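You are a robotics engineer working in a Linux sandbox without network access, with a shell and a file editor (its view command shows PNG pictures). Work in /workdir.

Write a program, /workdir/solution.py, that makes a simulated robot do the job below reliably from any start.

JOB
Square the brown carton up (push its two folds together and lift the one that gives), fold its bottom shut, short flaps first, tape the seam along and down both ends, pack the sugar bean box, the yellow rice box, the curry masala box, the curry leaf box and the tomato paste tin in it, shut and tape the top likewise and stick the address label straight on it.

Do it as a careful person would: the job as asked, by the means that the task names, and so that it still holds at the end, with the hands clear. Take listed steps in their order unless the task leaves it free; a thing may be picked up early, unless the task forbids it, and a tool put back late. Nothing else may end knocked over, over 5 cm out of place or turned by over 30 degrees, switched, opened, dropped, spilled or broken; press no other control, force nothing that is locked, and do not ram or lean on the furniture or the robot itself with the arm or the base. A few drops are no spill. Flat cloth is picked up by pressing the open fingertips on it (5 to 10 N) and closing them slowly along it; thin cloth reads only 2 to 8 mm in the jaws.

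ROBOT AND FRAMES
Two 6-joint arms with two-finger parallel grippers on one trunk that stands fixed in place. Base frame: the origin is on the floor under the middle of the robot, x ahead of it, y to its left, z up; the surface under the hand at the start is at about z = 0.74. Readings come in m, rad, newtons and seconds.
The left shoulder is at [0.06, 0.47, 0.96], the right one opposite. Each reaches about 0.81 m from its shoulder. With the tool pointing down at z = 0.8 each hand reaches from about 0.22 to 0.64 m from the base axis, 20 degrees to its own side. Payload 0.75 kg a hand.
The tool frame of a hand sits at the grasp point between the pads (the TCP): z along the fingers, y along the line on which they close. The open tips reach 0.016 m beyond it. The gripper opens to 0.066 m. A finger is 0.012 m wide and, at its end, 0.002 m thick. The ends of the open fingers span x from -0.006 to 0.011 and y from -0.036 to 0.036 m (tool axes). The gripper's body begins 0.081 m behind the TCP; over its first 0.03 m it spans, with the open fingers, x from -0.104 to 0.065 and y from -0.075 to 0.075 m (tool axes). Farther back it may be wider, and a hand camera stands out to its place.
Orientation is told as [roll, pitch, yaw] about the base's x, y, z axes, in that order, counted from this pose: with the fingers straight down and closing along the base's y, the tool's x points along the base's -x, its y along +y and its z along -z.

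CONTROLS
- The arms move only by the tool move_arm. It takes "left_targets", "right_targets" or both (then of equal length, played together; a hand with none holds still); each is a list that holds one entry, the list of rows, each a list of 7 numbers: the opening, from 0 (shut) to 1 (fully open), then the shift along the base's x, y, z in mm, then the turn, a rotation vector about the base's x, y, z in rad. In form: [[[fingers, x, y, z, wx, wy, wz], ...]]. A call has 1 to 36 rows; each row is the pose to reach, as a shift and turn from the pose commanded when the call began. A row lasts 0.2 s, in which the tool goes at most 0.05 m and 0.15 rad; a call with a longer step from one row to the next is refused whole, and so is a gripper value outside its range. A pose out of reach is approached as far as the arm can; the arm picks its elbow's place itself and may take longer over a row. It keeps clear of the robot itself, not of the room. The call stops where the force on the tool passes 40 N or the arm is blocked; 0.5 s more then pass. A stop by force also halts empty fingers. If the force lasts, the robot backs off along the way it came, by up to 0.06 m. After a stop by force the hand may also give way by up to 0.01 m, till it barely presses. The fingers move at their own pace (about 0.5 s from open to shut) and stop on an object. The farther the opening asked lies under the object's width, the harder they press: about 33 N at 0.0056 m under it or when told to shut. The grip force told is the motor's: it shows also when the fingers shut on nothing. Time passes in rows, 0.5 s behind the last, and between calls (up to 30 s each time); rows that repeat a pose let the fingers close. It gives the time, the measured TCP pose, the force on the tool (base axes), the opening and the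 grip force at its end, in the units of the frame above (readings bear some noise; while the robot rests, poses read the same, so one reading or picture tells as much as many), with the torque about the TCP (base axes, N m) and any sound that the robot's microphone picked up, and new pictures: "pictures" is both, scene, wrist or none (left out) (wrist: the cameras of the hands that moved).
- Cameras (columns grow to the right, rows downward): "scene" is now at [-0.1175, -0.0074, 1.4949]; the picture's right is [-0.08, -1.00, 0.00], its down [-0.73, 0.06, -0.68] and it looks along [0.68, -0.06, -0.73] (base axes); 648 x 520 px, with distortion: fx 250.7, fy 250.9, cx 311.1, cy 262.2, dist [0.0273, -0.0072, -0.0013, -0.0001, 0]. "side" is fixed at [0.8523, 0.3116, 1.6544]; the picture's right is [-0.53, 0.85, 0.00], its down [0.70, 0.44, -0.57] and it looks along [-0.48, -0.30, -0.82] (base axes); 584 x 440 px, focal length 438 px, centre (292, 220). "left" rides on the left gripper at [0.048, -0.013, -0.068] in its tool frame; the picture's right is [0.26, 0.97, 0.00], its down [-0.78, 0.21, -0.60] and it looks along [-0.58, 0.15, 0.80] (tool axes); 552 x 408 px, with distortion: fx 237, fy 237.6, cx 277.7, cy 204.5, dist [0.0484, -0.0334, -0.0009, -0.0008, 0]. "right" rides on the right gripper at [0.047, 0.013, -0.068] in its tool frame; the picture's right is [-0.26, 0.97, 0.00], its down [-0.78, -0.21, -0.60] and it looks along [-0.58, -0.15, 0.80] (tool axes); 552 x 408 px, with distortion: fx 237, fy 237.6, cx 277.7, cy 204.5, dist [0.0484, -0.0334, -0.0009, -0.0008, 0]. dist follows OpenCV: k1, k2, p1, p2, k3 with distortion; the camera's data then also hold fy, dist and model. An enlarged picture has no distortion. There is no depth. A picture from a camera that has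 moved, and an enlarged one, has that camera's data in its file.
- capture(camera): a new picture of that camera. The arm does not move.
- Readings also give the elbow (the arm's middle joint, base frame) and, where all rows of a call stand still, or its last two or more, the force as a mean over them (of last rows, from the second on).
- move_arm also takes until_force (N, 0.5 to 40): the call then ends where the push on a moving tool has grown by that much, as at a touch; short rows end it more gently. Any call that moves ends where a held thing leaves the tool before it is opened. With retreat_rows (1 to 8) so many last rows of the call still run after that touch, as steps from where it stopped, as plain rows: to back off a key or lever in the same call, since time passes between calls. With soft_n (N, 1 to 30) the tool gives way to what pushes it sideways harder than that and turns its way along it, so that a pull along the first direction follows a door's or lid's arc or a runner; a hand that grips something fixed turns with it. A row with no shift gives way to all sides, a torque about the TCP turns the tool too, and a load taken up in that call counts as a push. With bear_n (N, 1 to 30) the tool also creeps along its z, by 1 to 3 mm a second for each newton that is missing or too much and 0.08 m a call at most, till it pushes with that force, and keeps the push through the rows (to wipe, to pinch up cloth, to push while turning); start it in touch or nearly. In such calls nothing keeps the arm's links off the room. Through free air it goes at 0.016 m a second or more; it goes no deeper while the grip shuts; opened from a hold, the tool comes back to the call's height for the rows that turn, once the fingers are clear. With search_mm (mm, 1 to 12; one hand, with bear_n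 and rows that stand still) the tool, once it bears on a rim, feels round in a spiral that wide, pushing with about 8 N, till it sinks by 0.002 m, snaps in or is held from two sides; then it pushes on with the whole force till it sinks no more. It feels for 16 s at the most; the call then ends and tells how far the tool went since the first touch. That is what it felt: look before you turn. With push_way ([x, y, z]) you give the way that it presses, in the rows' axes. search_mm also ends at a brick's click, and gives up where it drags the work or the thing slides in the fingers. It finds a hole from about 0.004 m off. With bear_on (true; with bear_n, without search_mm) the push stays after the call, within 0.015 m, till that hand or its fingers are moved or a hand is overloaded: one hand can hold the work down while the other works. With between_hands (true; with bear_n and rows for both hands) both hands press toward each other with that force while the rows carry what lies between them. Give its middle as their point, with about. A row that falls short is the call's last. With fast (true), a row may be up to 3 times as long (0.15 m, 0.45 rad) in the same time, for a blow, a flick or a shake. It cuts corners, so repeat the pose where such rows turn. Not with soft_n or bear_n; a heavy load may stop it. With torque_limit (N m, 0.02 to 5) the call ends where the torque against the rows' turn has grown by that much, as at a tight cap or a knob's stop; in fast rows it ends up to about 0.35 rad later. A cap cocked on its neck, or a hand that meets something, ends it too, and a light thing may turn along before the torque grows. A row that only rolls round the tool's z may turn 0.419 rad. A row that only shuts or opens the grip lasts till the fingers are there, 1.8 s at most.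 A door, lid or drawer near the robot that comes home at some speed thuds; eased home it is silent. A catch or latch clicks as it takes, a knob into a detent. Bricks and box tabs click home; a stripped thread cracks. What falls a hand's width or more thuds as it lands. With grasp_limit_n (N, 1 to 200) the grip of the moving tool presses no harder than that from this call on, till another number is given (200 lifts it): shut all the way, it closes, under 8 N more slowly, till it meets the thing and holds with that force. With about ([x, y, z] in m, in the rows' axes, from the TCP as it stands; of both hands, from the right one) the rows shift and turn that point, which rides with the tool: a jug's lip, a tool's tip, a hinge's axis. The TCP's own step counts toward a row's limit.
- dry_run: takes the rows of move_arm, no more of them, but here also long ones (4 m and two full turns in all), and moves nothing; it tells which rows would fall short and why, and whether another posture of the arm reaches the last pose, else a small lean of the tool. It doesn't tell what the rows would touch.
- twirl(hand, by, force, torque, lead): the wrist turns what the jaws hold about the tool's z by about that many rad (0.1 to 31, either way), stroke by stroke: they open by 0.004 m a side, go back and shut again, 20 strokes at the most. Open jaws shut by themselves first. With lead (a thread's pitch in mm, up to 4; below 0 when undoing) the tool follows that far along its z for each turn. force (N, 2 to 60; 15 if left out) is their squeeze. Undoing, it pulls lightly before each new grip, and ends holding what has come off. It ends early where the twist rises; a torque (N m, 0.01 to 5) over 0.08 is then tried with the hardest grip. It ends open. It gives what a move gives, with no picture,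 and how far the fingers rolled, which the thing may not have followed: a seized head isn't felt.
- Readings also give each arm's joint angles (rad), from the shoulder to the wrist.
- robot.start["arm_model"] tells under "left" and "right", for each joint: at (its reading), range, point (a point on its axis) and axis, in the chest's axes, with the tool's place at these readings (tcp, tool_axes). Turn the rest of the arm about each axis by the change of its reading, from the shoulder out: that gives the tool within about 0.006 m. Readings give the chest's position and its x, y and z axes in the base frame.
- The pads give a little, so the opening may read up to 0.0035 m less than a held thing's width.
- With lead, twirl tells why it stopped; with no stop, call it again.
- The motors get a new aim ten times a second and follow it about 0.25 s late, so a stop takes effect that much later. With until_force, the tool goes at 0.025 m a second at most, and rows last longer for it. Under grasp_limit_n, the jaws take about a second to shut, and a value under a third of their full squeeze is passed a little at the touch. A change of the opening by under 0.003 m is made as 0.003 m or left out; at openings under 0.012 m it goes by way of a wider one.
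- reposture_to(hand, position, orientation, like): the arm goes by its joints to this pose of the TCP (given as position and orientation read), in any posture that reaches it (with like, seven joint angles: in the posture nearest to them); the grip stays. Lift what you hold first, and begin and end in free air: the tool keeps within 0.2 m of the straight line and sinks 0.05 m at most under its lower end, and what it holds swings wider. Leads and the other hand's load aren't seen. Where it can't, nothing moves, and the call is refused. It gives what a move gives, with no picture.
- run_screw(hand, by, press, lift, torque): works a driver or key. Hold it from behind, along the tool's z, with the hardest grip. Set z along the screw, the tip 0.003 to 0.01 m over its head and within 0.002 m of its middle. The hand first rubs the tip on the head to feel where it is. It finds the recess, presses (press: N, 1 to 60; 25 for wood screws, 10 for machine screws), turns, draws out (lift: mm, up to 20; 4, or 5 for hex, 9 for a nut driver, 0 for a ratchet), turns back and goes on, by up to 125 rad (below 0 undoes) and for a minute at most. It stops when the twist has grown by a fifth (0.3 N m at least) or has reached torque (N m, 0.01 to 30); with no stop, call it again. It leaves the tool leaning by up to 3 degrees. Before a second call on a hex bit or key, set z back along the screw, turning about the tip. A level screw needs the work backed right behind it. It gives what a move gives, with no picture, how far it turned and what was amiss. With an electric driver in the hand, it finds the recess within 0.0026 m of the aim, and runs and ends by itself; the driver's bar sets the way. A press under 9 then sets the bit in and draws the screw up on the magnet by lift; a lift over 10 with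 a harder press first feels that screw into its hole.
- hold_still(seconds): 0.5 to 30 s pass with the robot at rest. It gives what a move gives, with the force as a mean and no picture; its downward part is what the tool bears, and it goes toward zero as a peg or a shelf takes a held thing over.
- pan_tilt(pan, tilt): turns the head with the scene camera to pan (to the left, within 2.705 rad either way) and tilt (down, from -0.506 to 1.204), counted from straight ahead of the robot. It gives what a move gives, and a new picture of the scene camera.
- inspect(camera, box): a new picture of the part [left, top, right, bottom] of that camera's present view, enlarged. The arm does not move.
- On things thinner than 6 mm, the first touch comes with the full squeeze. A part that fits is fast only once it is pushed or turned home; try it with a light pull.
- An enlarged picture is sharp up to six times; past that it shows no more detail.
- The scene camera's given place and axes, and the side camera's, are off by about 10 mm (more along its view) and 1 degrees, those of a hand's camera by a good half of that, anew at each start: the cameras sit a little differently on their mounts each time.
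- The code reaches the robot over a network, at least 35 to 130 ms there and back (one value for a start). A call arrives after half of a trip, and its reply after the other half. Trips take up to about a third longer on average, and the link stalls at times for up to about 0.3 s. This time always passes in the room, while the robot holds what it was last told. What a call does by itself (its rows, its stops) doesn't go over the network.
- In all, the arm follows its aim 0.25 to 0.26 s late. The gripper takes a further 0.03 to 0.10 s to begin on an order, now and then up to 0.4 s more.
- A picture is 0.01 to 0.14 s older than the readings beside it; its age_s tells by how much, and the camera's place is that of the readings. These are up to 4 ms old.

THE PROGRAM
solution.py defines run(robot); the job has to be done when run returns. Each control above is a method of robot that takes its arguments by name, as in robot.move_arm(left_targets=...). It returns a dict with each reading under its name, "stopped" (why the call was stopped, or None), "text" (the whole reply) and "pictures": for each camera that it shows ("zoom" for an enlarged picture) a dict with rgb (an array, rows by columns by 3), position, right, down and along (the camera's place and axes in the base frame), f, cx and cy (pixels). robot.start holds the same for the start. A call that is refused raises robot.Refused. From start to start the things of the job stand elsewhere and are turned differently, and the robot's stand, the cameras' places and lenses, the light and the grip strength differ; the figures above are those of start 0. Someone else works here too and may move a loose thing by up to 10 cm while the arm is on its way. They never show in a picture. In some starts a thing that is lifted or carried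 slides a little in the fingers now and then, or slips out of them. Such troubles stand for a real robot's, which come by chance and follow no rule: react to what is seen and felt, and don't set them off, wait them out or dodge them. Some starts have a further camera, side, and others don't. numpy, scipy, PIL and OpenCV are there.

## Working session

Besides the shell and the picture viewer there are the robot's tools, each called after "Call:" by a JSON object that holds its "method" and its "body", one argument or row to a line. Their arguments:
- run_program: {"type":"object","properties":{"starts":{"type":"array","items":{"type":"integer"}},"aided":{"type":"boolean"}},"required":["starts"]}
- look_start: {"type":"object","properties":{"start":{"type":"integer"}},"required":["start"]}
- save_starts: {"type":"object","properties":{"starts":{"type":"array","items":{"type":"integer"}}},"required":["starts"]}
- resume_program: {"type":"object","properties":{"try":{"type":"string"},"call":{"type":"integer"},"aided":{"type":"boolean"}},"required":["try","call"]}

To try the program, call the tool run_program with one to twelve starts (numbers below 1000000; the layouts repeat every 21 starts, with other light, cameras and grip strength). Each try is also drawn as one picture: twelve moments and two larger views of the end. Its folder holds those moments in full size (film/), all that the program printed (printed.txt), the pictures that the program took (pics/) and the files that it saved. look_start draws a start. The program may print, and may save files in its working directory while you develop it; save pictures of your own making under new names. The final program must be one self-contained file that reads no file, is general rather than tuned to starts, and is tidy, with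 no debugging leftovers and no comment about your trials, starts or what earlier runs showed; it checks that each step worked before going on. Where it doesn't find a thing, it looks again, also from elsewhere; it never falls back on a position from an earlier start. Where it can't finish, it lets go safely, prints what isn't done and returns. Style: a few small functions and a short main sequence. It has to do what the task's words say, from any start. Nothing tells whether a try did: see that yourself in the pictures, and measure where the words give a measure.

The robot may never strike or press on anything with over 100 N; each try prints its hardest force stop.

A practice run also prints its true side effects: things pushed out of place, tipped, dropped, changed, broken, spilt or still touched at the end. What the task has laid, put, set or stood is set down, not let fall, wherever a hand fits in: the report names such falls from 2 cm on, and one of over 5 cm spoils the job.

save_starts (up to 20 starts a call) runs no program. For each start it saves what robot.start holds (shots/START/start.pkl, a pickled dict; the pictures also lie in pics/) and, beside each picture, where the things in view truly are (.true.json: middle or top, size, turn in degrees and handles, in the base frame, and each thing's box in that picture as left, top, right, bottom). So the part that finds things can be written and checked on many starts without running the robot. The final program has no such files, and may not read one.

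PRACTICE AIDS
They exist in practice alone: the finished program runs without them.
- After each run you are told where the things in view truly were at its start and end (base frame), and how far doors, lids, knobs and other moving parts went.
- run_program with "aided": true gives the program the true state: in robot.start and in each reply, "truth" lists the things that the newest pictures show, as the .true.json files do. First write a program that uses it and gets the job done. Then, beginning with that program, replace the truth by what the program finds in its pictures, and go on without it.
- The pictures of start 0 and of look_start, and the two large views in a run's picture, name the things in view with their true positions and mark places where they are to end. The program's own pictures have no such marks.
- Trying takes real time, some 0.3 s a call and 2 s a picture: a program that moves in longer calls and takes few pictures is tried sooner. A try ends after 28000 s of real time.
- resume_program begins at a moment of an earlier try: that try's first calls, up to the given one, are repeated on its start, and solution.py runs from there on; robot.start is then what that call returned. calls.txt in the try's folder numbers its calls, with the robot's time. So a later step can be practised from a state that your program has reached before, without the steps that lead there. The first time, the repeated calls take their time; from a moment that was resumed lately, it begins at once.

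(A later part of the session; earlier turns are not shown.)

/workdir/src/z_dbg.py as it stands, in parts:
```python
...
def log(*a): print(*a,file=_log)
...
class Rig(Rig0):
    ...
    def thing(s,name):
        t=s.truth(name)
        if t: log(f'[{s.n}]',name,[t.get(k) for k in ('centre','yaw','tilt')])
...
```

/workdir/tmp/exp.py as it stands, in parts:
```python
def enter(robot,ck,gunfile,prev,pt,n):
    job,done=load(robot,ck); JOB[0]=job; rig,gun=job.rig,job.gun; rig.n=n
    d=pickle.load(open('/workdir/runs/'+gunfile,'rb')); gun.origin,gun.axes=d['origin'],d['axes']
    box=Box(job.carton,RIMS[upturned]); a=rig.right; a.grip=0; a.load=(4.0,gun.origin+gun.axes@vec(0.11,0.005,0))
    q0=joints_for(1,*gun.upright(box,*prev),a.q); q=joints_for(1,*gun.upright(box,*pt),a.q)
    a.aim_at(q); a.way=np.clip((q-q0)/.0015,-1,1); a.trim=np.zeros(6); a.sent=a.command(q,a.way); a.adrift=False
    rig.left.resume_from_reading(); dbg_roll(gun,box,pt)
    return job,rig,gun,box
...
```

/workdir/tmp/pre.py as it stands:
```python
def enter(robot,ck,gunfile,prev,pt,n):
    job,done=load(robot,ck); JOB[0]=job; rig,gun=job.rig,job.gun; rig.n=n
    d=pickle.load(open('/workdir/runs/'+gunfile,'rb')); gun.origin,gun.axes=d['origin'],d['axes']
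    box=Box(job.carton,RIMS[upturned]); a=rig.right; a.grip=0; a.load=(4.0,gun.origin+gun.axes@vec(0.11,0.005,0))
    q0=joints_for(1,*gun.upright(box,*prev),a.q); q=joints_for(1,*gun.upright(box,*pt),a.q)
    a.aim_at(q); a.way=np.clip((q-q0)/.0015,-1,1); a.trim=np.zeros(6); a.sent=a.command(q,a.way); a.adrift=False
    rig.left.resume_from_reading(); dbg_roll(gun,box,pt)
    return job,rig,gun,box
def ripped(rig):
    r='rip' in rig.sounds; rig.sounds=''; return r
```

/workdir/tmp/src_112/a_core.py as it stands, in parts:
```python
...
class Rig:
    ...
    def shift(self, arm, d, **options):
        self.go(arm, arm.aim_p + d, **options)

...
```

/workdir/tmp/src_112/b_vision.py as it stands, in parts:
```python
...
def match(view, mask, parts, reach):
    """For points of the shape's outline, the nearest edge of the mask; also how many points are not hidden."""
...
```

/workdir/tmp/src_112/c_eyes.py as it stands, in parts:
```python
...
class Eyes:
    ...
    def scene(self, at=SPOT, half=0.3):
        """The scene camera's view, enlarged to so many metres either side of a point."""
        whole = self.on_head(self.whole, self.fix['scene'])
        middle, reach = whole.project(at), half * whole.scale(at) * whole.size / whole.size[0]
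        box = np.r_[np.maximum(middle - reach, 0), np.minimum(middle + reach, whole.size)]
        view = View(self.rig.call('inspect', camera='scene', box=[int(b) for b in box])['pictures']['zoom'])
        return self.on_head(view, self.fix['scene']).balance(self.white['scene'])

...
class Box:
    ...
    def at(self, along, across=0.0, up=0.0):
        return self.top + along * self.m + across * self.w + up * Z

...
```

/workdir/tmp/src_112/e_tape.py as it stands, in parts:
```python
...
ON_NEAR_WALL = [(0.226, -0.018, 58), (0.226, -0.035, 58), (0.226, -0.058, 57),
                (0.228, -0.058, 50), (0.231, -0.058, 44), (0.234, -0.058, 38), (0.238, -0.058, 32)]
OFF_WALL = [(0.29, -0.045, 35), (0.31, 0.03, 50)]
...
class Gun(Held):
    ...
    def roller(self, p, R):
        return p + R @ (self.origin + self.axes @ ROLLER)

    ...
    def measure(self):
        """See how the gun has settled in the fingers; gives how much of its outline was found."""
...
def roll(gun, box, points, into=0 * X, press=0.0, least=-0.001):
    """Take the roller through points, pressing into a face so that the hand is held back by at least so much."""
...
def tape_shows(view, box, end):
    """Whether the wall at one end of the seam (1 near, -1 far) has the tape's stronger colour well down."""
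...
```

View /workdir/tmp/m.png

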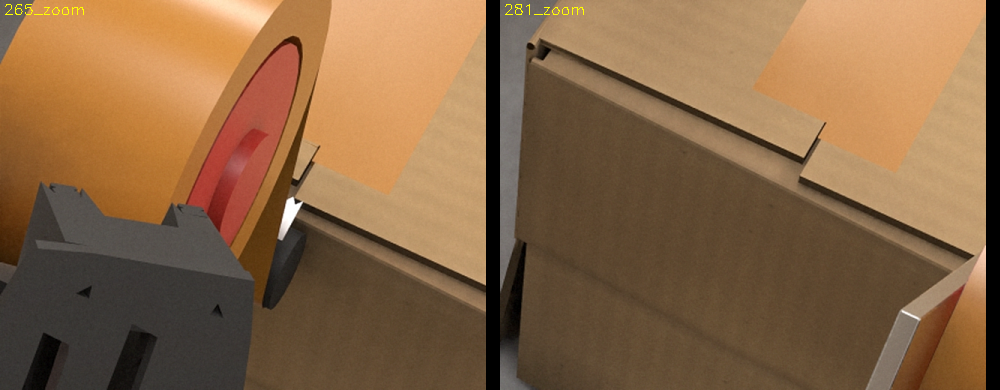

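```bash
cd /workdir && (cat tmp/pre.py; cat <<'P'
def run(robot):
    job,rig,gun,box=enter(robot,'113_start131/ck166','113_start131/v201_gun.pkl',(.226,-.018,58),(.226,-.035,58),232)
    rig.sounds=''
    def look():
        v=job.eyes.scene(box.at(.122,0,-.01),.07); rig.thing('gun')
    look()
    o,A=gun.origin,gun.axes; p0=gun.roller(gun.arm.p,gun.arm.R); s=gun.measure(); log('moved',((gun.roller(gun.arm.p,gun.arm.R)-p0)@np.array([box.m,box.w,Z]).T*1000).round(1),s); gun.origin,gun.axes=o,A
    with contextlib.suppress(Failed):
        roll(gun,box,[(.255,-.035,58),(.255,-.014,58,-.012),(.226,-.014,58,-.012),(.226,-.035,58,-.012)])
        look()
        roll(gun,box,[(*p,-.012) for p in ON_NEAR_WALL[2:]]+OFF_WALL)
    rig.shift(rig.right,-.12*box.w); tape_shows(job.eyes.scene(box.at(.122,0,-.02),.07),box,1); log(rig.sounds)
P
) > tmp/exp.py; ./x.sh tmp/exp.py; grep -n "def dbg_gun" -A8 src/z_dbg.py
```

```text
71:def dbg_gun(g,view,parts,held,x,support):
72-    draw(view,'gun',parts); a=g.arm; g.rig.keep(view,'gun',p=a.p,R=a.R,origin=g.origin,axes=g.axes); log('gun',(x[:3]*1000).round(1),np.degrees(x[3:]).round(1),round(support,2))
73-def dbg_roll(gun,box,pt):
74-    B=np.array([box.m,box.w,Z]); r=gun.arm; rig=gun.rig; rips='r'*' '.join(re.findall('heard.*',rig.last['text'])).count('rip'); more=[np.degrees(B@rotvec(r.R@r.aim_R.T)).round(1)]
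75-    if SNAP>1:
76-        rig.snap(); l=rig.left; more+=[*[(t['centre'],t['yaw'],t['tilt']) for t in rig.last.get('truth',[]) if t['name']=='brown carton'],'L',((l.p-l.aim_p)*1000).round(1),l.force]
77-    log(' ',rig.n,tuple(round(float(a),3) for a in pt),(B@(r.p+r.R@(gun.origin+gun.axes@ROLLER)-box.at(pt[0]-.122,0,pt[1]+.0025))*1000).round(),(B@r.force).round(),rips,*more)
78-def dbg_tape(job,shape):
79-    box=Box(job.carton,RIMS[shape]); v=job.eyes.scene(box.top,.2); job.rig.keep(v,'tape',x=job.carton,rim=RIMS[shape]); cv2.imwrite(f'tape{job.rig.n:03d}.png',unfold(v,box))
```

Call:
{"method": "resume_program", "body": {
  "try": "113_start131",
  "call": 232,
  "aided": true
}}

```text
start 131: the program ran to its end; ended at 368 s after 20 calls; force stops 0; side effects: pk carton back bottom is still touched; pk gun is still touched; picture: runs/127_start131/film.png
truly, at the start (base frame, m): brown carton middle [0.451, 0.085, 0.742], turned -81.0 degrees; sugar bean box middle [0.434, 0.272, 0.761], turned -175.0 degrees; brown carton inside top [0.407, 0.078, 0.828], turned -81.0 degrees; yellow rice box middle [0.271, 0.239, 0.761], turned -56.0 degrees; curry masala box middle [0.317, 0.415, 0.755], turned 169.0 degrees; curry leaf box middle [0.436, 0.432, 0.754], turned 42.0 degrees; tomato paste tin middle [0.244, -0.338, 0.759], turned -107.0 degrees; address label middle [0.675, 0.171, 0.815], turned -126.0 degrees; brown carton front bottom flap middle [0.358, 0.071, 0.742], turned to 0.0 degrees (shut 90.0, open 0.0); brown carton back bottom flap middle [0.384, -0.097, 0.752], turned to 0.0 degrees (shut 90.0, open 0.0); brown carton left bottom flap middle [0.357, 0.106, 0.749], turned to 0.0 degrees (shut 90.0, open 0.0);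 brown carton back wall middle [0.477, -0.083, 0.752], turned to 178.0 degrees (shut 90.0, open 0.0); brown carton left wall middle [0.446, 0.12, 0.749], turned to 2.0 degrees (shut 90.0, open 0.0); brown carton front top flap middle [0.544, 0.099, 0.742], turned to 0.0 degrees (shut 90.0, open 0.0); brown carton back top flap middle [0.569, -0.069, 0.752], turned to 0.0 degrees (shut 90.0, open 0.0); brown carton left top flap middle [0.535, 0.133, 0.749], turned to 0.0 degrees (shut 90.0, open 0.0)
truly, at the end (base frame, m): brown carton middle [0.354, -0.147, 0.876], turned -20.0 degrees; sugar bean box middle [0.434, 0.272, 0.761], turned -175.0 degrees; brown carton inside top [0.384, -0.066, 0.921], turned -20.0 degrees; yellow rice box middle [0.271, 0.239, 0.761], turned -56.0 degrees; curry masala box middle [0.317, 0.415, 0.755], turned 169.0 degrees; curry leaf box middle [0.436, 0.432, 0.754], turned 42.0 degrees; tomato paste tin middle [0.244, -0.338, 0.759], turned -107.0 degrees; address label middle [0.675, 0.171, 0.815], turned -126.0 degrees; brown carton back bottom flap middle [0.405, -0.027, 0.926], turned to 90.3 degrees (shut 90.0, open 0.0); red tape gun middle [0.103, -0.072, 1.097], turned -19.0 degrees; brown carton back wall middle [0.42, 0.013, 0.876], turned to 92.3 degrees (shut 90.0, open 0.0); brown carton right bottom flap middle [0.461, -0.093, 0.921], turned to 92.0 degrees (shut 90.0, open 0.0); brown carton front bottom flap middle [0.369, -0.107, 0.927], turned to 89.9 degrees (shut 90.0, open 0.0); brown carton left bottom flap middle [0.313, -0.041, 0.922], turned to 90.6 degrees (shut 90.0, open 0.0); brown carton right wall middle [0.501, -0.109, 0.876], turned to 87.7 degrees (shut 90.0, open 0.0); brown carton back top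 flap middle [0.422, 0.018, 0.783], turned to -6.4 degrees (shut 90.0, open 0.0)
truly, parts that move: brown carton front bottom flap turns from 90 (shut) to 0 (open) degrees: 0 at the start, 0 to 89.9 on the way, 89.9 at the end; brown carton back bottom flap turns from 90 (shut) to 0 (open) degrees: 0 at the start, 0 to 90.3 on the way, 90.3 at the end; brown carton left bottom flap turns from 90 (shut) to 0 (open) degrees: 0 at the start, 0 to 90.6 on the way, 90.6 at the end; brown carton back wall turns from 90 (shut) to 0 (open) degrees: 178 at the start, 92.3 to 178 on the way, 92.3 at the end; brown carton left wall turns from 90 (shut) to 0 (open) degrees: 2 at the start, 2 to 2 on the way, 2 at the end; brown carton front top flap turns from 90 (shut) to 0 (open) degrees: 0 at the start, 0 to 0 on the way, 0 at the end; brown carton back top flap turns from 90 (shut) to 0 (open) degrees: 0 at the start, -6.5 to 0 on the way, -6.4 at the end; brown carton left top flap turns from 90 (shut) to 0 (open) degrees: 0 at the start, 0 to 0 on the way, 0 at the end
```

```bash
cd /workdir && cut -c1-220 runs/127_start131/log.txt; ls runs/127_start131; python3 mont.py 127_ '*zoom' 4 400
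```

```text
  232 (0.226, -0.035, 58.0) [18.  4. -6.] [ 8.  1. -0.]  [-2.3  2.5  1.3]
[233] gun [[0.192, 0.021, 1.013], -19.0, 92]
gun [-0.2 -1.5  3.3] [-0.1  2.1  0.2] 0.4
moved [-2.1 -4.7 -0.5] 0.39759036144578314
  235 (0.255, -0.035, 58.0) [1. 5. 1.] [-5. -7. -5.]  [-1.5  0.5  0.3]
  236 (0.255, -0.014, 58.0, -0.012) [ -1. -10.   3.] [ 4.  8. -5.]  [-1.1  0.2  0.4]
  237 (0.226, -0.014, 58.0, -0.012) [17. -7. -4.] [12.  7. -3.] r [-2.4  2.7  1.1]
[237] slack right 0.025
  239 (0.226, -0.035, 58.0, -0.012) [15. -7. -6.] [ 6.  0. -0.] r [-2.4  2.4  0.7]
[240] gun [[0.19, 0.009, 1.012], -21.0, 92]
  241 (0.226, -0.058, 57.0, -0.012) [14. -7. -4.] [ 7.  1. -0.]  [-2.1  2.   0.7]
[241] slack right 0.024
  243 (0.228, -0.058, 50.0, -0.012) [12. -7. -2.] [ 7.  7. -6.]  [-2.4  1.8  0.2]
[244]  text: ['heard: snap']
  244 (0.231, -0.058, 44.0, -0.012) [11. -8.  1.] [ 5.  3. -5.]  [-2.2  1.4  0.2]
  245 (0.234, -0.058, 38.0, -0.012) [11. -5.  5.] [ 6.  1. -5.]  [-2.5  1.4  0.4]
  246 (0.238, -0.058, 32.0, -0.012) [10. -2.  8.] [ 4.  1. -5.]  [-2.9  1.3  0.2]
[246] slack right 0.025
  248 (0.29, -0.045, 35.0) [2. 4. 2.] [-4. -7. -6.]  [-1.4  0.7 -0.1]
  249 (0.31, 0.03, 50.0) [1. 3. 0.] [-6. -7. -7.]  [-1.4  0.5  0. ]
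[249] slack right 0.022
tape 1 [0.29, 0.27, 0.26, 0.25, 0.23, 0.21, 0.06]
heard: ripheard: ripheard: snap
calls.txt
film
film.png
gun234.png
log.txt
pics
printed.txt
solution.py
v234_gun.pkl
wall252n.png
/workdir/runs/127_start131 4
```

View /workdir/tmp/m.png

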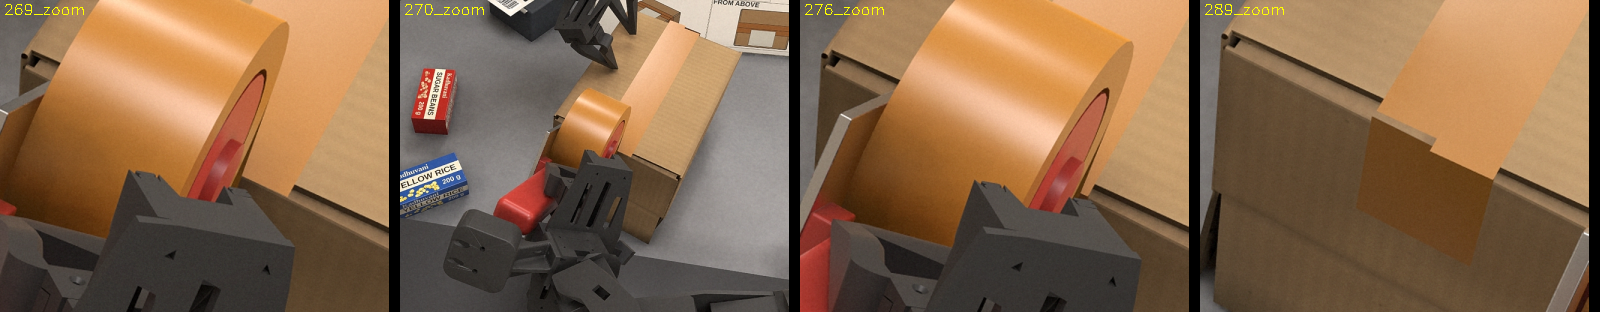

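```bash
cd /workdir && cp -r src tmp/src_120 && cat tmp/ed.py && cat src/g_pack.py
```

```text
def sub(f,a,b,c=1):
    f=f.replace("src/","")
    s=open('/workdir/src/'+f).read(); assert a in s,(f,a); open('/workdir/src/'+f,'w').write(s.replace(a,b,c))
def cut(f,a,b,new):
    f=f.replace("src/","")
    s=open('/workdir/src/'+f).read(); i=s.index(a); j=s.index(b,i) if b else len(s); open('/workdir/src/'+f,'w').write(s[:i]+new+s[j:])


# ---------------------------------------------------------------- packing

HAND = np.concatenate([lattice((-0.035, 0.035), (-0.075, 0.075), (-0.105, -0.07)),
                       lattice((-0.104, -0.04), (-0.022, 0.022), (-0.13, -0.081)),
                       lattice((0.035, 0.065), (-0.025, 0.025), (-0.1, -0.06)),
                       lattice((-0.035, 0.035), (-0.035, 0.035), (-0.22, -0.11), step=0.03)])
FEEDER = [block((-0.036, 0.085), (-0.06, 0.06), (0, 0.075)), block((-0.057, 0), (-0.038, 0.038), (0.073, 0.077))]
GUN = [block((-0.066, 0.07), (-0.012, 0.012), (0, 0.044)), block((0.06, 0.245), (-0.048, -0.005), (0, 0.055))] + [
    block((-0.055, 0.055), (-0.023, 0.023), (0, 0.054)) @ rot(Z, a) + vec(0.124, 0.027, 0) for a in (0, 45, 90, 135)]
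GUN_ROOM = block((-0.17, 0.25), (-0.07, 0.08), (0, 0.1))
WORKING_PLACE = np.array([solid((0.35, 0.265, 0.1), vec(0.359, -0.033, WORKING_YAW)), solid((0.31, 0.29, 0.1), vec(0.345, -0.025, 0))])
FLOOR = 0.0075
SLOTS = {SUGAR: (0.058, -0.005, 0, 0), RICE: (-0.012, -0.008, 0, 0.011), MASALA: (0.06, -0.003, 0.042, 0),
         LEAF: (-0.01, 0.026, 0.042, 0.014), TIN: (-0.012, -0.046, 0.042, 0.016)}


def hand_points(opening):
    """Points that fill the hand, in its tool axes."""
    fingers = [block((-0.001 - 0.4 * d, 0.005, 0.011 + 0.2 * d), (opening / 2, opening / 2 + 0.003 + 0.4 * d), (TIP - d,))
               for d in np.arange(0, 0.08, 0.007)]
    return np.concatenate([HAND] + [finger * [1, side, 1] for finger in fingers for side in (1, -1)])


def filling(thing, pose):
    """Points that fill a thing on the table."""
    length, width, height = thing.size
    if thing.round:
        return drum(*pose[:2], width / 2, TABLE + np.linspace(0, height, 4))
    return on_table([lattice((-length / 2, length / 2), (-width / 2, width / 2), (0, height))], pose)[0]


def clearance(points, solids):
    """Least distance of points from blocks; below zero inside one."""
    edges = solids[:, [4, 2, 1]] - solids[:, :1]
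    size = np.linalg.norm(edges, axis=2)
    out = np.abs((points - solids.mean(1)[:, None]) @ (edges / size[..., None]).transpose(0, 2, 1)) - size[:, None] / 2
    return (np.linalg.norm(np.maximum(out, 0), axis=2) + np.minimum(out.max(2), 0)).min()


def free_way(arm, options, solids, opening, first):
    """(room, poses) of a way down to one of the options: (cost, position, axes, held points in the tool's axes)."""
    hand = hand_points(opening)
    slopes = [0 * X] + [s * heading(a) for s in (0.15, 0.4) for a in np.arange(8) * np.pi / 4]

    def room_at(p, R, points):
        room = clearance(p + points @ R.T, solids) if arm.margin(joints_for(arm.side, p, R)) > 0.07 else -1
        return room if room > 0.001 else room - 0.02

    ranked = sorted(((min(room_at(p, R, hand), 0.01), cost, p, R, held) for cost, p, R, held in options), key=lambda o: o[1] - o[0])
    best = (-0.04, -1, None)
    for room, cost, p, R, held in ranked[:20]:
        start, points = p - first * R[:, 2], np.r_[hand, held]
        inward = np.cross(arm.outward(p), Z)
        for lean, slope in itertools.product((0, 12, 24), slopes):
            way, least = [], room
            for t in np.linspace(0, 1, 13)[1:]:
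                if least - cost > best[0] + 0.0005:
                    way.append((start + t * (0.975 - start[2]) * (Z + slope), rot(inward, lean * t) @ R))
                    least = min(least, room_at(*way[-1], points))
            if least - cost > best[0] + 0.0005:
                best = (least - cost, least, [way[-1], (start, R), (p, R)])
    return best[1:]


def carried_along(hand, before, after):
    """The pose of a hand that keeps its place on a thing whose pose on the table changes."""
    spin = about_z(after[2] - before[2])
    return vec(*after[:2], 0) + spin @ (hand[0] - vec(*before[:2], 0)), spin @ hand[1]


def leaning(yaw, tilt, roll):
    """Tool axes closing across a heading, leant by tilt towards the heading and rolled about it."""
    a = heading(yaw)
    return rot(a, roll) @ tool(-Z - np.tan(np.radians(tilt)) * a, np.cross(a, Z))


def in_jaws(points, p, R):
    """A thing's points in the tool's axes, once the jaws have centred it and rolled it flat against them."""
    middle = points.mean(0)
    rolled = middle + (points - middle) @ turn(np.cross(unit(R[:, 1] * [1, 1, 0]), R[:, 1])).T
    held = (rolled + (TABLE - rolled[:, 2].min()) * Z - p) @ R
    return held - held[:, 1].mean() * Y


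def plan_grasp(rig, thing, pose, solids, missed):
    """(room, way down, arm) for the better hand, shunning the poses in which it has missed.

    A rolled hand goes down till its lower finger touches the table, and so far aside that its upper finger clears the thing."""
    options, points, (_, width, height) = [], filling(thing, pose), thing.size
    yaws, offs = (range(0, 360, 30), [0]) if thing.round else ((0, 180), (0, 0.012, -0.012, 0.022, -0.022))
    for yaw, tilt, roll, off in itertools.product(pose[2] + np.radians(yaws), (10, 2, 18, 26, 40, 50, 60), range(-24, 25, 6), offs):
        R, (sine, cosine) = leaning(yaw, tilt, roll), heading(np.radians(90 - abs(roll)))[:2]
        level = max(0.45 * height - 0.0004 * abs(roll), JAWS / 2 * sine + 0.006 * np.sin(np.radians(tilt)) - 0.001)
        aside = max(width / 2 * cosine + (height - level) * sine + 0.0045 - JAWS / 2, 0) * np.sign(R[2, 1]) * R[:, 1] * [1, 1, 0]
        p, R = by_tip(vec(*pose[:2], TABLE + level) + off * heading(yaw) + aside, R)
        cost = (0.0001 * abs(tilt - 10) + 0.006 * (tilt > 30) + 0.00001 * roll ** 2 + 1600 * np.prod(thing.size) * abs(off)
                + 0.004 * sum(apart((p, R), miss, 0.04, 0.15) < 1 for miss in missed))
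        if (p + HAND @ R.T)[:, 2].min() > TABLE + 0.012:
            options.append((cost, p, R, in_jaws(points, p, R)))
    plans = [(*free_way(arm, options, solids, JAWS, 0.55 * thing.size[2] + 0.016), arm) for arm in rig.arms]
    return max(plans, key=lambda plan: plan[0] - 0.01 * norm(plan[2].shoulder[:2] - pose[:2]))


def plan_drop(arm, thing, held, slot, box, solids):
    """(room, way down) to set a held thing crosswise on a point in the carton."""
    options = []
    for way, tilt, roll, off in itertools.product((1, -1), (-4, 3, 10, 17), range(-20, 21, 4), (0, 0.005, -0.005, 0.01, -0.01)):
        R = leaning(box.pose[2] + way * np.pi / 2, tilt, roll)
        points = held @ R.T
        p = slot + off * box.w - vec(*points.mean(0)[:2], points[:, 2].min())
        slant = np.ptp(points[:, 2]) - thing.size[2]
        if slant < 0.028:
            options.append((0.3 * slant + 0.3 * abs(off), p, R, held))
    return free_way(arm, options, solids, min(thing.size[1] + 0.01, JAWS), 0)


class Bench:
    """What lies on the table besides the carton, and the moves that carry the goods."""

    def __init__(self, rig, eyes, gun):
        self.rig, self.eyes, self.gun = rig, eyes, gun
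        self.goods, self.label, self.doubted, self.missed = {}, vec(0.58, 0.28, 0), None, []

    def look(self):
        self.gun.seek()
        self.seek_label()
        for thing in GOODS:
            self.seek(thing)

    def seek_label(self):
        self.label = self.eyes.seek(LABEL.name, find_label, 0.25, [vec(*self.label[:2], TABLE + FEEDER_TOP)], PLACES)

    def seek(self, thing):
        last = [vec(*self.goods[thing][:2], TABLE)] if thing in self.goods else []
        self.goods[thing] = self.eyes.seek(thing.name, thing.find, 0.25, last, PLACES, also=[self.eyes.from_ahead])
        return self.goods[thing]

    def solids(self, parts, without):
        return np.array([*parts, STAND, *on_table(FEEDER, self.label), *on_table(GUN, self.gun.pose),
                         *(solid(thing.size, pose) for thing, pose in self.goods.items() if thing is not without)])

    def plan(self, thing, parts):
        return plan_grasp(self.rig, thing, self.goods[thing], self.solids(parts, thing), self.missed)

    def free_up(self, thing, parts):
        """Set aside the nearest neighbour of a thing that there is no room to grip."""
        distances = {other: norm((pose - self.goods[thing])[:2]) for other, pose in self.goods.items() if other is not thing}
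        for other in sorted(distances, key=distances.get):
            if distances[other] < 0.16 and self.plan(other, parts)[0] > 0.004:
                return self.set_aside(other, parts, [solid((0.22, 0.22, 0.1), self.goods[thing])])

    def pick(self, thing, parts):
        """Take a thing off the table; gives the arm, the way it took, and the thing's points in the tool's axes.

        If the hand's camera misses it, the head looks again, and is believed if it finds it unmoved."""
        rig, pose = self.rig, self.seek(thing)
        room, way, arm = self.plan(thing, parts)
        if room < 0.003:
            self.free_up(thing, parts)
            room, way, arm = self.plan(thing, parts)
        log(thing.name, pose, arm.name, round(room, 4))  #D
        if room < 0.001:
            raise Failed(f'there is no room to grip the {thing.name}')
        rig.go(arm, grip=1.0, grasp_limit_n=200)
        rig.sweep(arm, joints_for(arm.side, *way[0]), 0.04)
        rig.go(arm, *way[1], speed=0.1, free=True)
        view = self.eyes.hand(arm)
        seen = thing.track(view, pose)
        rig.keep(view, 'hand', pose=pose, name=thing.name); log('  seen', seen, round(thing.dbg, 2)); rig.thing(thing.name)  #D
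        if seen is None or moved(pose, seen, 0.06) > 0.012:
            doubted, self.doubted, seen = self.doubted, pose, pose
            if doubted is None or norm((doubted - pose)[:2]) > 0.004:
                rig.go(arm, *way[0])
                raise Failed(f'the {thing.name} was not where it had been seen')
        self.goods[thing], way = seen, [carried_along(step, pose, seen) for step in way]
        rig.go(arm, *way[1], speed=0.05)
        rig.settle(arm)
        rig.go(arm, *way[2], speed=0.05)
        rig.show('down', arm)  #D
        if arm.lag(-Z) < 0.009:
            rig.go(arm, grip=0, hold=5, grasp_limit_n=12)
        held = in_jaws(filling(thing, seen), arm.p, arm.R)
        if not arm.holds(thing.size[1]):
            self.missed.append(way[2])
            rig.move({arm: [(None, None, 1.0)] * 3 + way[1::-1]}, grasp_limit_n=200)
            raise Failed(f'the {thing.name} was not gripped')
        rig.move({arm: way[1::-1]}, speed=0.1)
        dbg_held(rig, arm, thing, held)  #D
        return arm, way, held

    def lay(self, arm, thing, way, slide=0 * X):
        """Set the held thing down by a way, after sliding it along just above its place."""
        rig, (p, R) = self.rig, way[-1]
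        rig.sweep(arm, joints_for(arm.side, *way[0]), 0.06)
        dbg_held(rig, arm, thing)  #D
        if not arm.holds(thing.size[1]):
            raise Failed(f'the {thing.name} slipped')
        rig.go(arm, p + 0.007 * Z, R, speed=0.08, free=True)
        rig.settle(arm)
        rig.move({arm: [(p + slide + 0.005 * Z,), (p + slide - 0.001 * Z,)]}, speed=0.03)
        rig.show('set', arm); dbg_held(rig, arm, thing)  #D
        if not arm.holds(thing.size[1]) or arm.lag(-Z) > 0.02:
            raise Failed(f'the {thing.name} did not get to its place')
        rig.go(arm, grip=min((thing.size[1] + 0.009) / JAWS, 1), hold=3, grasp_limit_n=200)
        rig.move({arm: [(p + slide + 0.03 * Z,), way[0]]}, speed=0.08)
        rig.park(arm)

    def lay_aside(self, arm, thing, grasp, parts, needed=()):
        """Set the held thing down where it and the hand have room, out of the blocks of room that are needed."""
        pose, solids = self.goods[thing], self.solids(parts, thing)
        needed = np.array([*needed, *solids, *on_table([GUN_ROOM], self.gun.pose)])
        alike = [at for other, at in self.goods.items() if other is not thing and other.colour == thing.colour]
        hand, best = hand_points(JAWS), (-1, pose, grasp)
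        for x, y, spin in itertools.product(np.arange(0.32, 0.59, 0.02), np.arange(0.2, 0.53, 0.02), (0, 45, -45, 90)):
            goal = vec(x, -arm.side * y, pose[2] + np.radians(spin))
            end, own = carried_along(grasp, pose, goal), filling(thing, goal)
            cost = 0.02 * moved(pose, goal, 0.05) + 0.02 * any(norm((at - goal)[:2]) < 0.16 for at in alike)
            room = min(clearance(own, needed), 0.57 - np.abs(own[:, 1]).max(), 0.03)
            if room - cost > best[0] and arm.follow([end], joints_for(arm.side, end[0] + 0.2 * Z, end[1]))[1] > 0.15:
                room = min(room, 2 * clearance(end[0] + hand @ end[1].T, solids))
                best = max(best, (room - cost, goal, end), key=lambda b: b[0])
        _, goal, (p, R) = best
        log('aside', goal, round(best[0], 3))  #D
        self.lay(arm, thing, [(p + 0.2 * Z, R), (p, R)])
        self.goods[thing] = goal

    def set_aside(self, thing, parts, needed):
        arm, way, _ = self.pick(thing, parts)
        self.lay_aside(arm, thing, way[-1], [*parts, *opened(np.r_[PACKING_POSE, -0.6, -0.6])], needed)


def put_in(job, thing):
    bench, (along, across, up, slide) = job.bench, SLOTS[thing]
    job.see(opened, (-35, -35))
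    box, parts = Box(job.carton, FLOOR), opened(job.carton)
    arm, way_back, held = bench.pick(thing, parts)
    room, way = plan_drop(arm, thing, held, box.at(along, across, up), box, np.array(parts))
    log('drop', round(room, 4))  #D
    try:
        if room < 0.004:
            raise Failed(f'there is no room to put the {thing.name} in')
        bench.lay(arm, thing, way, slide * box.m)
    except Failed:
        if arm.holds(thing.size[1]):
            job.rig.shift(arm, max(way_back[0][0][2] - arm.p[2], 0) * Z, speed=0.08)
            bench.lay_aside(arm, thing, way_back[-1], parts)
        raise
    del bench.goods[thing]


def pack(job):
    for thing in GOODS:
        job.rig.retry(lambda: put_in(job, thing), tries=5)
    dbg_packed(job)  #D
```

```bash
cd /workdir && cat src/i_main.py; sed -n 470,560p runs/120_start137/calls.txt | awk '{printf "%s:%s:%s ", $1,$2,substr($4,1,4)}'; ls runs/120_start137/pics | grep png | awk -F_ '$1>=480 && $1<=640' | tr '\n' ' '
```

```text
# ---------------------------------------------------------------- the job

def get_ready(job):
    job.rig.park()
    calibrate(job.rig, job.eyes)
    job.gun = Gun(job.rig, job.eyes)
    job.bench = Bench(job.rig, job.eyes, job.gun)


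STEPS = (('finding the carton', get_ready, 2),
         ('squaring the carton up', square_up, 1),
         ('standing it up', stand_up, 3),
         ('turning it to the working place', turn_endwise, 3),
         ('folding the short bottom flaps', fold_short, 3),
         ('shutting and taping the bottom', lambda job: tape_shut(job, upturned), 3),
         ('clearing the tape gun away', lambda job: job.gun.bring_home(), 3),
         ('tipping the carton on end', tip_on_end, 3),
         ('setting it upright', set_upright, 3),
         ('packing the goods', pack, 1),
         ('shutting the top', fold_top, 3),
         ('taping the top', lambda job: tape_shut(job, closing), 3),
         ('sticking the label on', stick_label, 1),
         ('putting the tape gun back', lambda job: job.gun.bring_home(), 3))


def run(robot):
    job = Job(robot)
    for done, (_, step, tries) in enumerate(STEPS):
        try:
            job.rig.retry(lambda: step(job), tries=tries)
        except Failed as trouble:
            with contextlib.suppress(Failed, robot.Refused):
                job.rig.withdraw()
            print(f'Stopped: {trouble}. Not done:', ', '.join(name for name, _, _ in STEPS[done:]))
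            return
    print('The carton is packed, taped and labelled.')
470:806.9:move 471:809.2:move 472:809.3:capt 473:810.1:move 474:811.0:move 475:812.6:move 476:815.1:move 477:817.9:move 478:823.8:move 479:827.0:move 480:828.3:move 481:829.2:move 482:830.0:move 483:830.9:move 484:832.5:move 485:833.2:move 486:836.5:move 487:838.7:repo 488:838.8:insp 489:839.1:insp 490:841.0:move 491:846.2:move 492:848.5:move 493:848.6:capt 494:849.4:move 495:850.4:move 496:851.4:move 497:852.7:move 498:855.1:move 499:857.8:move 500:862.9:move 501:866.1:move 502:867.1:move 503:868.0:move 504:869.2:move 505:870.7:move 506:871.6:move 507:875.0:move 508:876.6:repo 509:876.7:insp 510:877.0:insp 511:878.8:move 512:882.8:move 513:885.1:move 514:885.2:capt 515:886.0:move 516:887.0:move 517:888.3:move 518:891.0:move 519:893.8:move 520:899.3:move 521:903.4:move 522:906.1:move 523:907.0:move 524:908.0:move 525:908.9:move 526:910.5:move 527:911.2:move 528:913.8:move 529:916.0:repo 530:916.1:insp 531:916.4:insp 532:922.3:move 533:922.3:capt 534:924.9:repo 535:930.9:move 536:931.0:capt 537:933.7:repo 538:935.2:move 539:941.2:move 540:943.6:move 541:943.6:capt 542:944.5:move 543:945.4:move 544:946.4:move 545:947.1:move 546:948.5:move 547:951.6:move 548:952.4:move 549:955.1:move 550:960.0:move 551:964.1:move 552:966.9:move 553:967.8:move 554:968.8:move 555:970.0:move 556:971.4:move 557:973.0:move 558:973.7:move 559:976.5:move 560:978.7:repo 484_zoom.png 485_zoom.png 507_zoom.png 508_zoom.png 509_zoom.png 514_left.png 520_zoom.png 521_zoom.png 525_left.png 542_zoom.png 543_zoom.png 547_left.png 564_zoom.png 565_zoom.png 569_left.png 585_zoom.png 586_zoom.png 589_left.png 592_left.png 597_left.png 618_zoom.png 619_zoom.png 623_right.png 639_zoom.png 
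```

```bash
cd /workdir && python3 - <<'E'
import re,glob,sys,os
n=0;miss=[]
for f in sorted(glob.glob('runs/*/log.txt')):
    if int(f.split('/')[1][:3])<85: continue
    cur=None
    for l in open(f):
        m=re.match(r'\s+(\d+) \((.*?)\) \[(.*?)\] \[(.*?)\] (r*)',l)
        if m:
            pt=tuple(float(a) for a in m[2].split(','))
            if pt[:2]==(0.248,-0.016): cur={'r':'','late':'','open':True}
            if cur:
                if pt[:2]==(0.226,-0.058): cur['open']=False
                cur['r' if cur['open'] else 'late']+=m[5]
        elif cur and l.startswith('tape 1 '):
            e=eval(l[7:]); n+=1
            if not cur['r'] or e[5]<.08 or cur['late']: miss.append((f.split('/')[1],cur['r'],cur['late'],e))
            cur=None
print(n)
for m in miss: print(m)
E
python3 mont.py 120_start137 '50[789]_zoom,514_left,52[01]_zoom,525_left,54[23]_zoom,547_left,56[45]_zoom' 4 400
```

```text
102
('085_start48', 'rrr', 'r', [0.22, 0.21, 0.2, 0.21, 0.19, 0.18, 0.17])
('086_start46', 'rr', 'r', [0.26, 0.26, 0.26, 0.26, 0.26, 0.25, 0.27])
('086_start59', 'rr', 'r', [0.27, 0.26, 0.25, 0.25, 0.22, 0.2, 0.17])
('086_start61', 'rr', 'r', [0.29, 0.27, 0.25, 0.24, 0.21, 0.21, 0.2])
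('086_start63', 'rr', 'r', [0.3, 0.28, 0.28, 0.28, 0.21, 0.19, 0.14])
('086_start64', 'rr', 'r', [0.32, 0.29, 0.28, 0.26, 0.21, 0.2, 0.19])
('086_start65', 'rr', 'r', [0.27, 0.28, 0.27, 0.27, 0.25, 0.22, 0.21])
('086_start68', 'rr', 'r', [0.22, 0.21, 0.21, 0.2, 0.21, 0.21, 0.19])
('091_start69', 'r', '', [0.08, 0.33, 0.31, 0.31, 0.28, 0.0, 0.0])
('091_start69', 'rrr', 'r', [0.23, 0.22, 0.23, 0.25, 0.21, 0.2, 0.19])
('091_start71', 'rr', 'r', [0.24, 0.23, 0.23, 0.22, 0.24, 0.24, 0.23])
('091_start73', 'rrr', 'r', [0.29, 0.28, 0.28, 0.28, 0.24, 0.23, 0.19])
('091_start74', 'rr', 'r', [0.22, 0.22, 0.23, 0.23, 0.22, 0.22, 0.19])
('091_start77', 'rrr', 'r', [0.32, 0.31, 0.29, 0.27, 0.23, 0.22, 0.2])
('091_start78', 'r', '', [0.41, 0.35, 0.35, 0.34, 0.01, -0.01, -0.01])
('091_start78', 'rr', 'r', [0.35, 0.34, 0.35, 0.33, 0.34, 0.35, 0.34])
('091_start79', 'r', '', [0.08, 0.36, 0.34, 0.34, 0.31, -0.01, 0.0])
('091_start79', 'rr', 'r', [0.21, 0.21, 0.21, 0.2, 0.2, 0.19, 0.17])
('091_start80', 'r', '', [0.39, 0.33, 0.33, 0.32, -0.0, -0.0, 0.0])
('091_start80', 'rr', 'r', [0.28, 0.28, 0.27, 0.26, 0.24, 0.23, 0.22])
('091_start83', 'rr', 'r', [0.32, 0.29, 0.29, 0.28, 0.17, 0.17, 0.14])
('091_start87', 'rr', 'r', [0.29, 0.29, 0.28, 0.27, 0.21, 0.19, 0.16])
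('092_start100', 'r', '', [0.01, 0.36, 0.31, 0.31, 0.3, -0.0, -0.01])
('092_start100', 'rrr', 'r', [0.23, 0.21, 0.21, 0.2, 0.21, 0.21, 0.19])
('092_start101', 'rr', 'r', [0.29, 0.29, 0.28, 0.27, 0.24, 0.23, 0.22])
('092_start88', 'rr', 'r', [0.28, 0.27, 0.27, 0.29, 0.26, 0.23, 0.23])
('092_start89', 'rrr', 'r', [0.18, 0.18, 0.17, 0.17, 0.17, 0.18, 0.17])
('092_start90', 'rrr', 'r', [0.23, 0.21, 0.21, 0.22, 0.21, 0.21, 0.18])
('092_start91', 'rr', 'r', [0.25, 0.24, 0.24, 0.25, 0.23, 0.2, 0.18])
('092_start92', '', '', [0.1, -0.01, 0.01, 0.0, 0.0, -0.0, -0.01])
('092_start92', 'rr', 'r', [0.22, 0.21, 0.22, 0.22, 0.19, 0.19, 0.2])
('092_start94', 'r', '', [0.26, 0.34, 0.32, 0.32, 0.06, 0.01, -0.0])
('092_start94', 'rr', 'r', [0.29, 0.29, 0.27, 0.29, 0.22, 0.21, 0.18])
('092_start95', 'rrr', 'r', [0.21, 0.2, 0.2, 0.2, 0.2, 0.19, 0.17])
('092_start96', 'rr', 'r', [0.33, 0.31, 0.32, 0.31, 0.25, 0.25, 0.22])
('092_start97', 'rr', 'r', [0.29, 0.27, 0.26, 0.25, 0.18, 0.17, 0.15])
('096_start102', 'rr', 'rr', [0.19, 0.18, 0.18, 0.17, 0.17, 0.17, 0.16])
('096_start103', '', '', [0.09, 0.01, 0.01, -0.0, 0.0, -0.0, -0.0])
('096_start103', 'rr', 'r', [0.29, 0.27, 0.26, 0.24, 0.21, 0.2, 0.2])
('096_start105', 'rr', 'r', [0.3, 0.28, 0.29, 0.28, 0.25, 0.25, 0.22])
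('107_start112', 'rr', 'r', [0.26, 0.27, 0.27, 0.27, 0.25, 0.24, 0.22])
('107_start113', 'rr', 'r', [0.23, 0.22, 0.21, 0.22, 0.22, 0.21, 0.21])
('107_start114', 'r', 'r', [0.3, 0.29, 0.26, 0.25, 0.23, 0.22, 0.2])
('107_start116', 'rr', 'r', [0.23, 0.24, 0.24, 0.2, 0.24, 0.23, 0.22])
('107_start117', 'rr', 'r', [0.3, 0.28, 0.27, 0.26, 0.23, 0.21, 0.2])
('107_start118', 'rr', 'r', [0.3, 0.27, 0.27, 0.25, 0.2, 0.19, 0.16])
('107_start119', 'rr', 'r', [0.31, 0.29, 0.28, 0.27, 0.24, 0.22, 0.2])
('107_start120', '', '', [0.04, -0.01, 0.01, 0.0, -0.01, -0.01, -0.0])
('107_start120', 'rr', 'r', [0.35, 0.36, 0.36, 0.35, 0.34, 0.34, 0.34])
('107_start123', 'rr', 'r', [0.22, 0.22, 0.22, 0.22, 0.21, 0.22, 0.2])
('107_start126', 'rr', 'r', [0.3, 0.29, 0.3, 0.29, 0.24, 0.24, 0.21])
('107_start130', 'rrr', 'r', [0.29, 0.27, 0.28, 0.28, 0.23, 0.22, 0.22])
('108_start120', '', '', [0.03, 0.01, -0.01, 0.03, -0.01, -0.01, -0.0])
('113_start128', 'rr', 'r', [0.28, 0.27, 0.28, 0.27, 0.23, 0.22, 0.19])
('113_start131', '', '', [0.09, -0.01, 0.01, 0.0, -0.0, -0.01, -0.01])
('113_start131', 'rr', 'rr', [0.22, 0.2, 0.2, 0.19, 0.2, 0.2, 0.18])
('125_start131', '', '', [-0.0, -0.0, 0.01, -0.0, 0.0, -0.0, -0.0])
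/workdir/runs/120_start137 12
```

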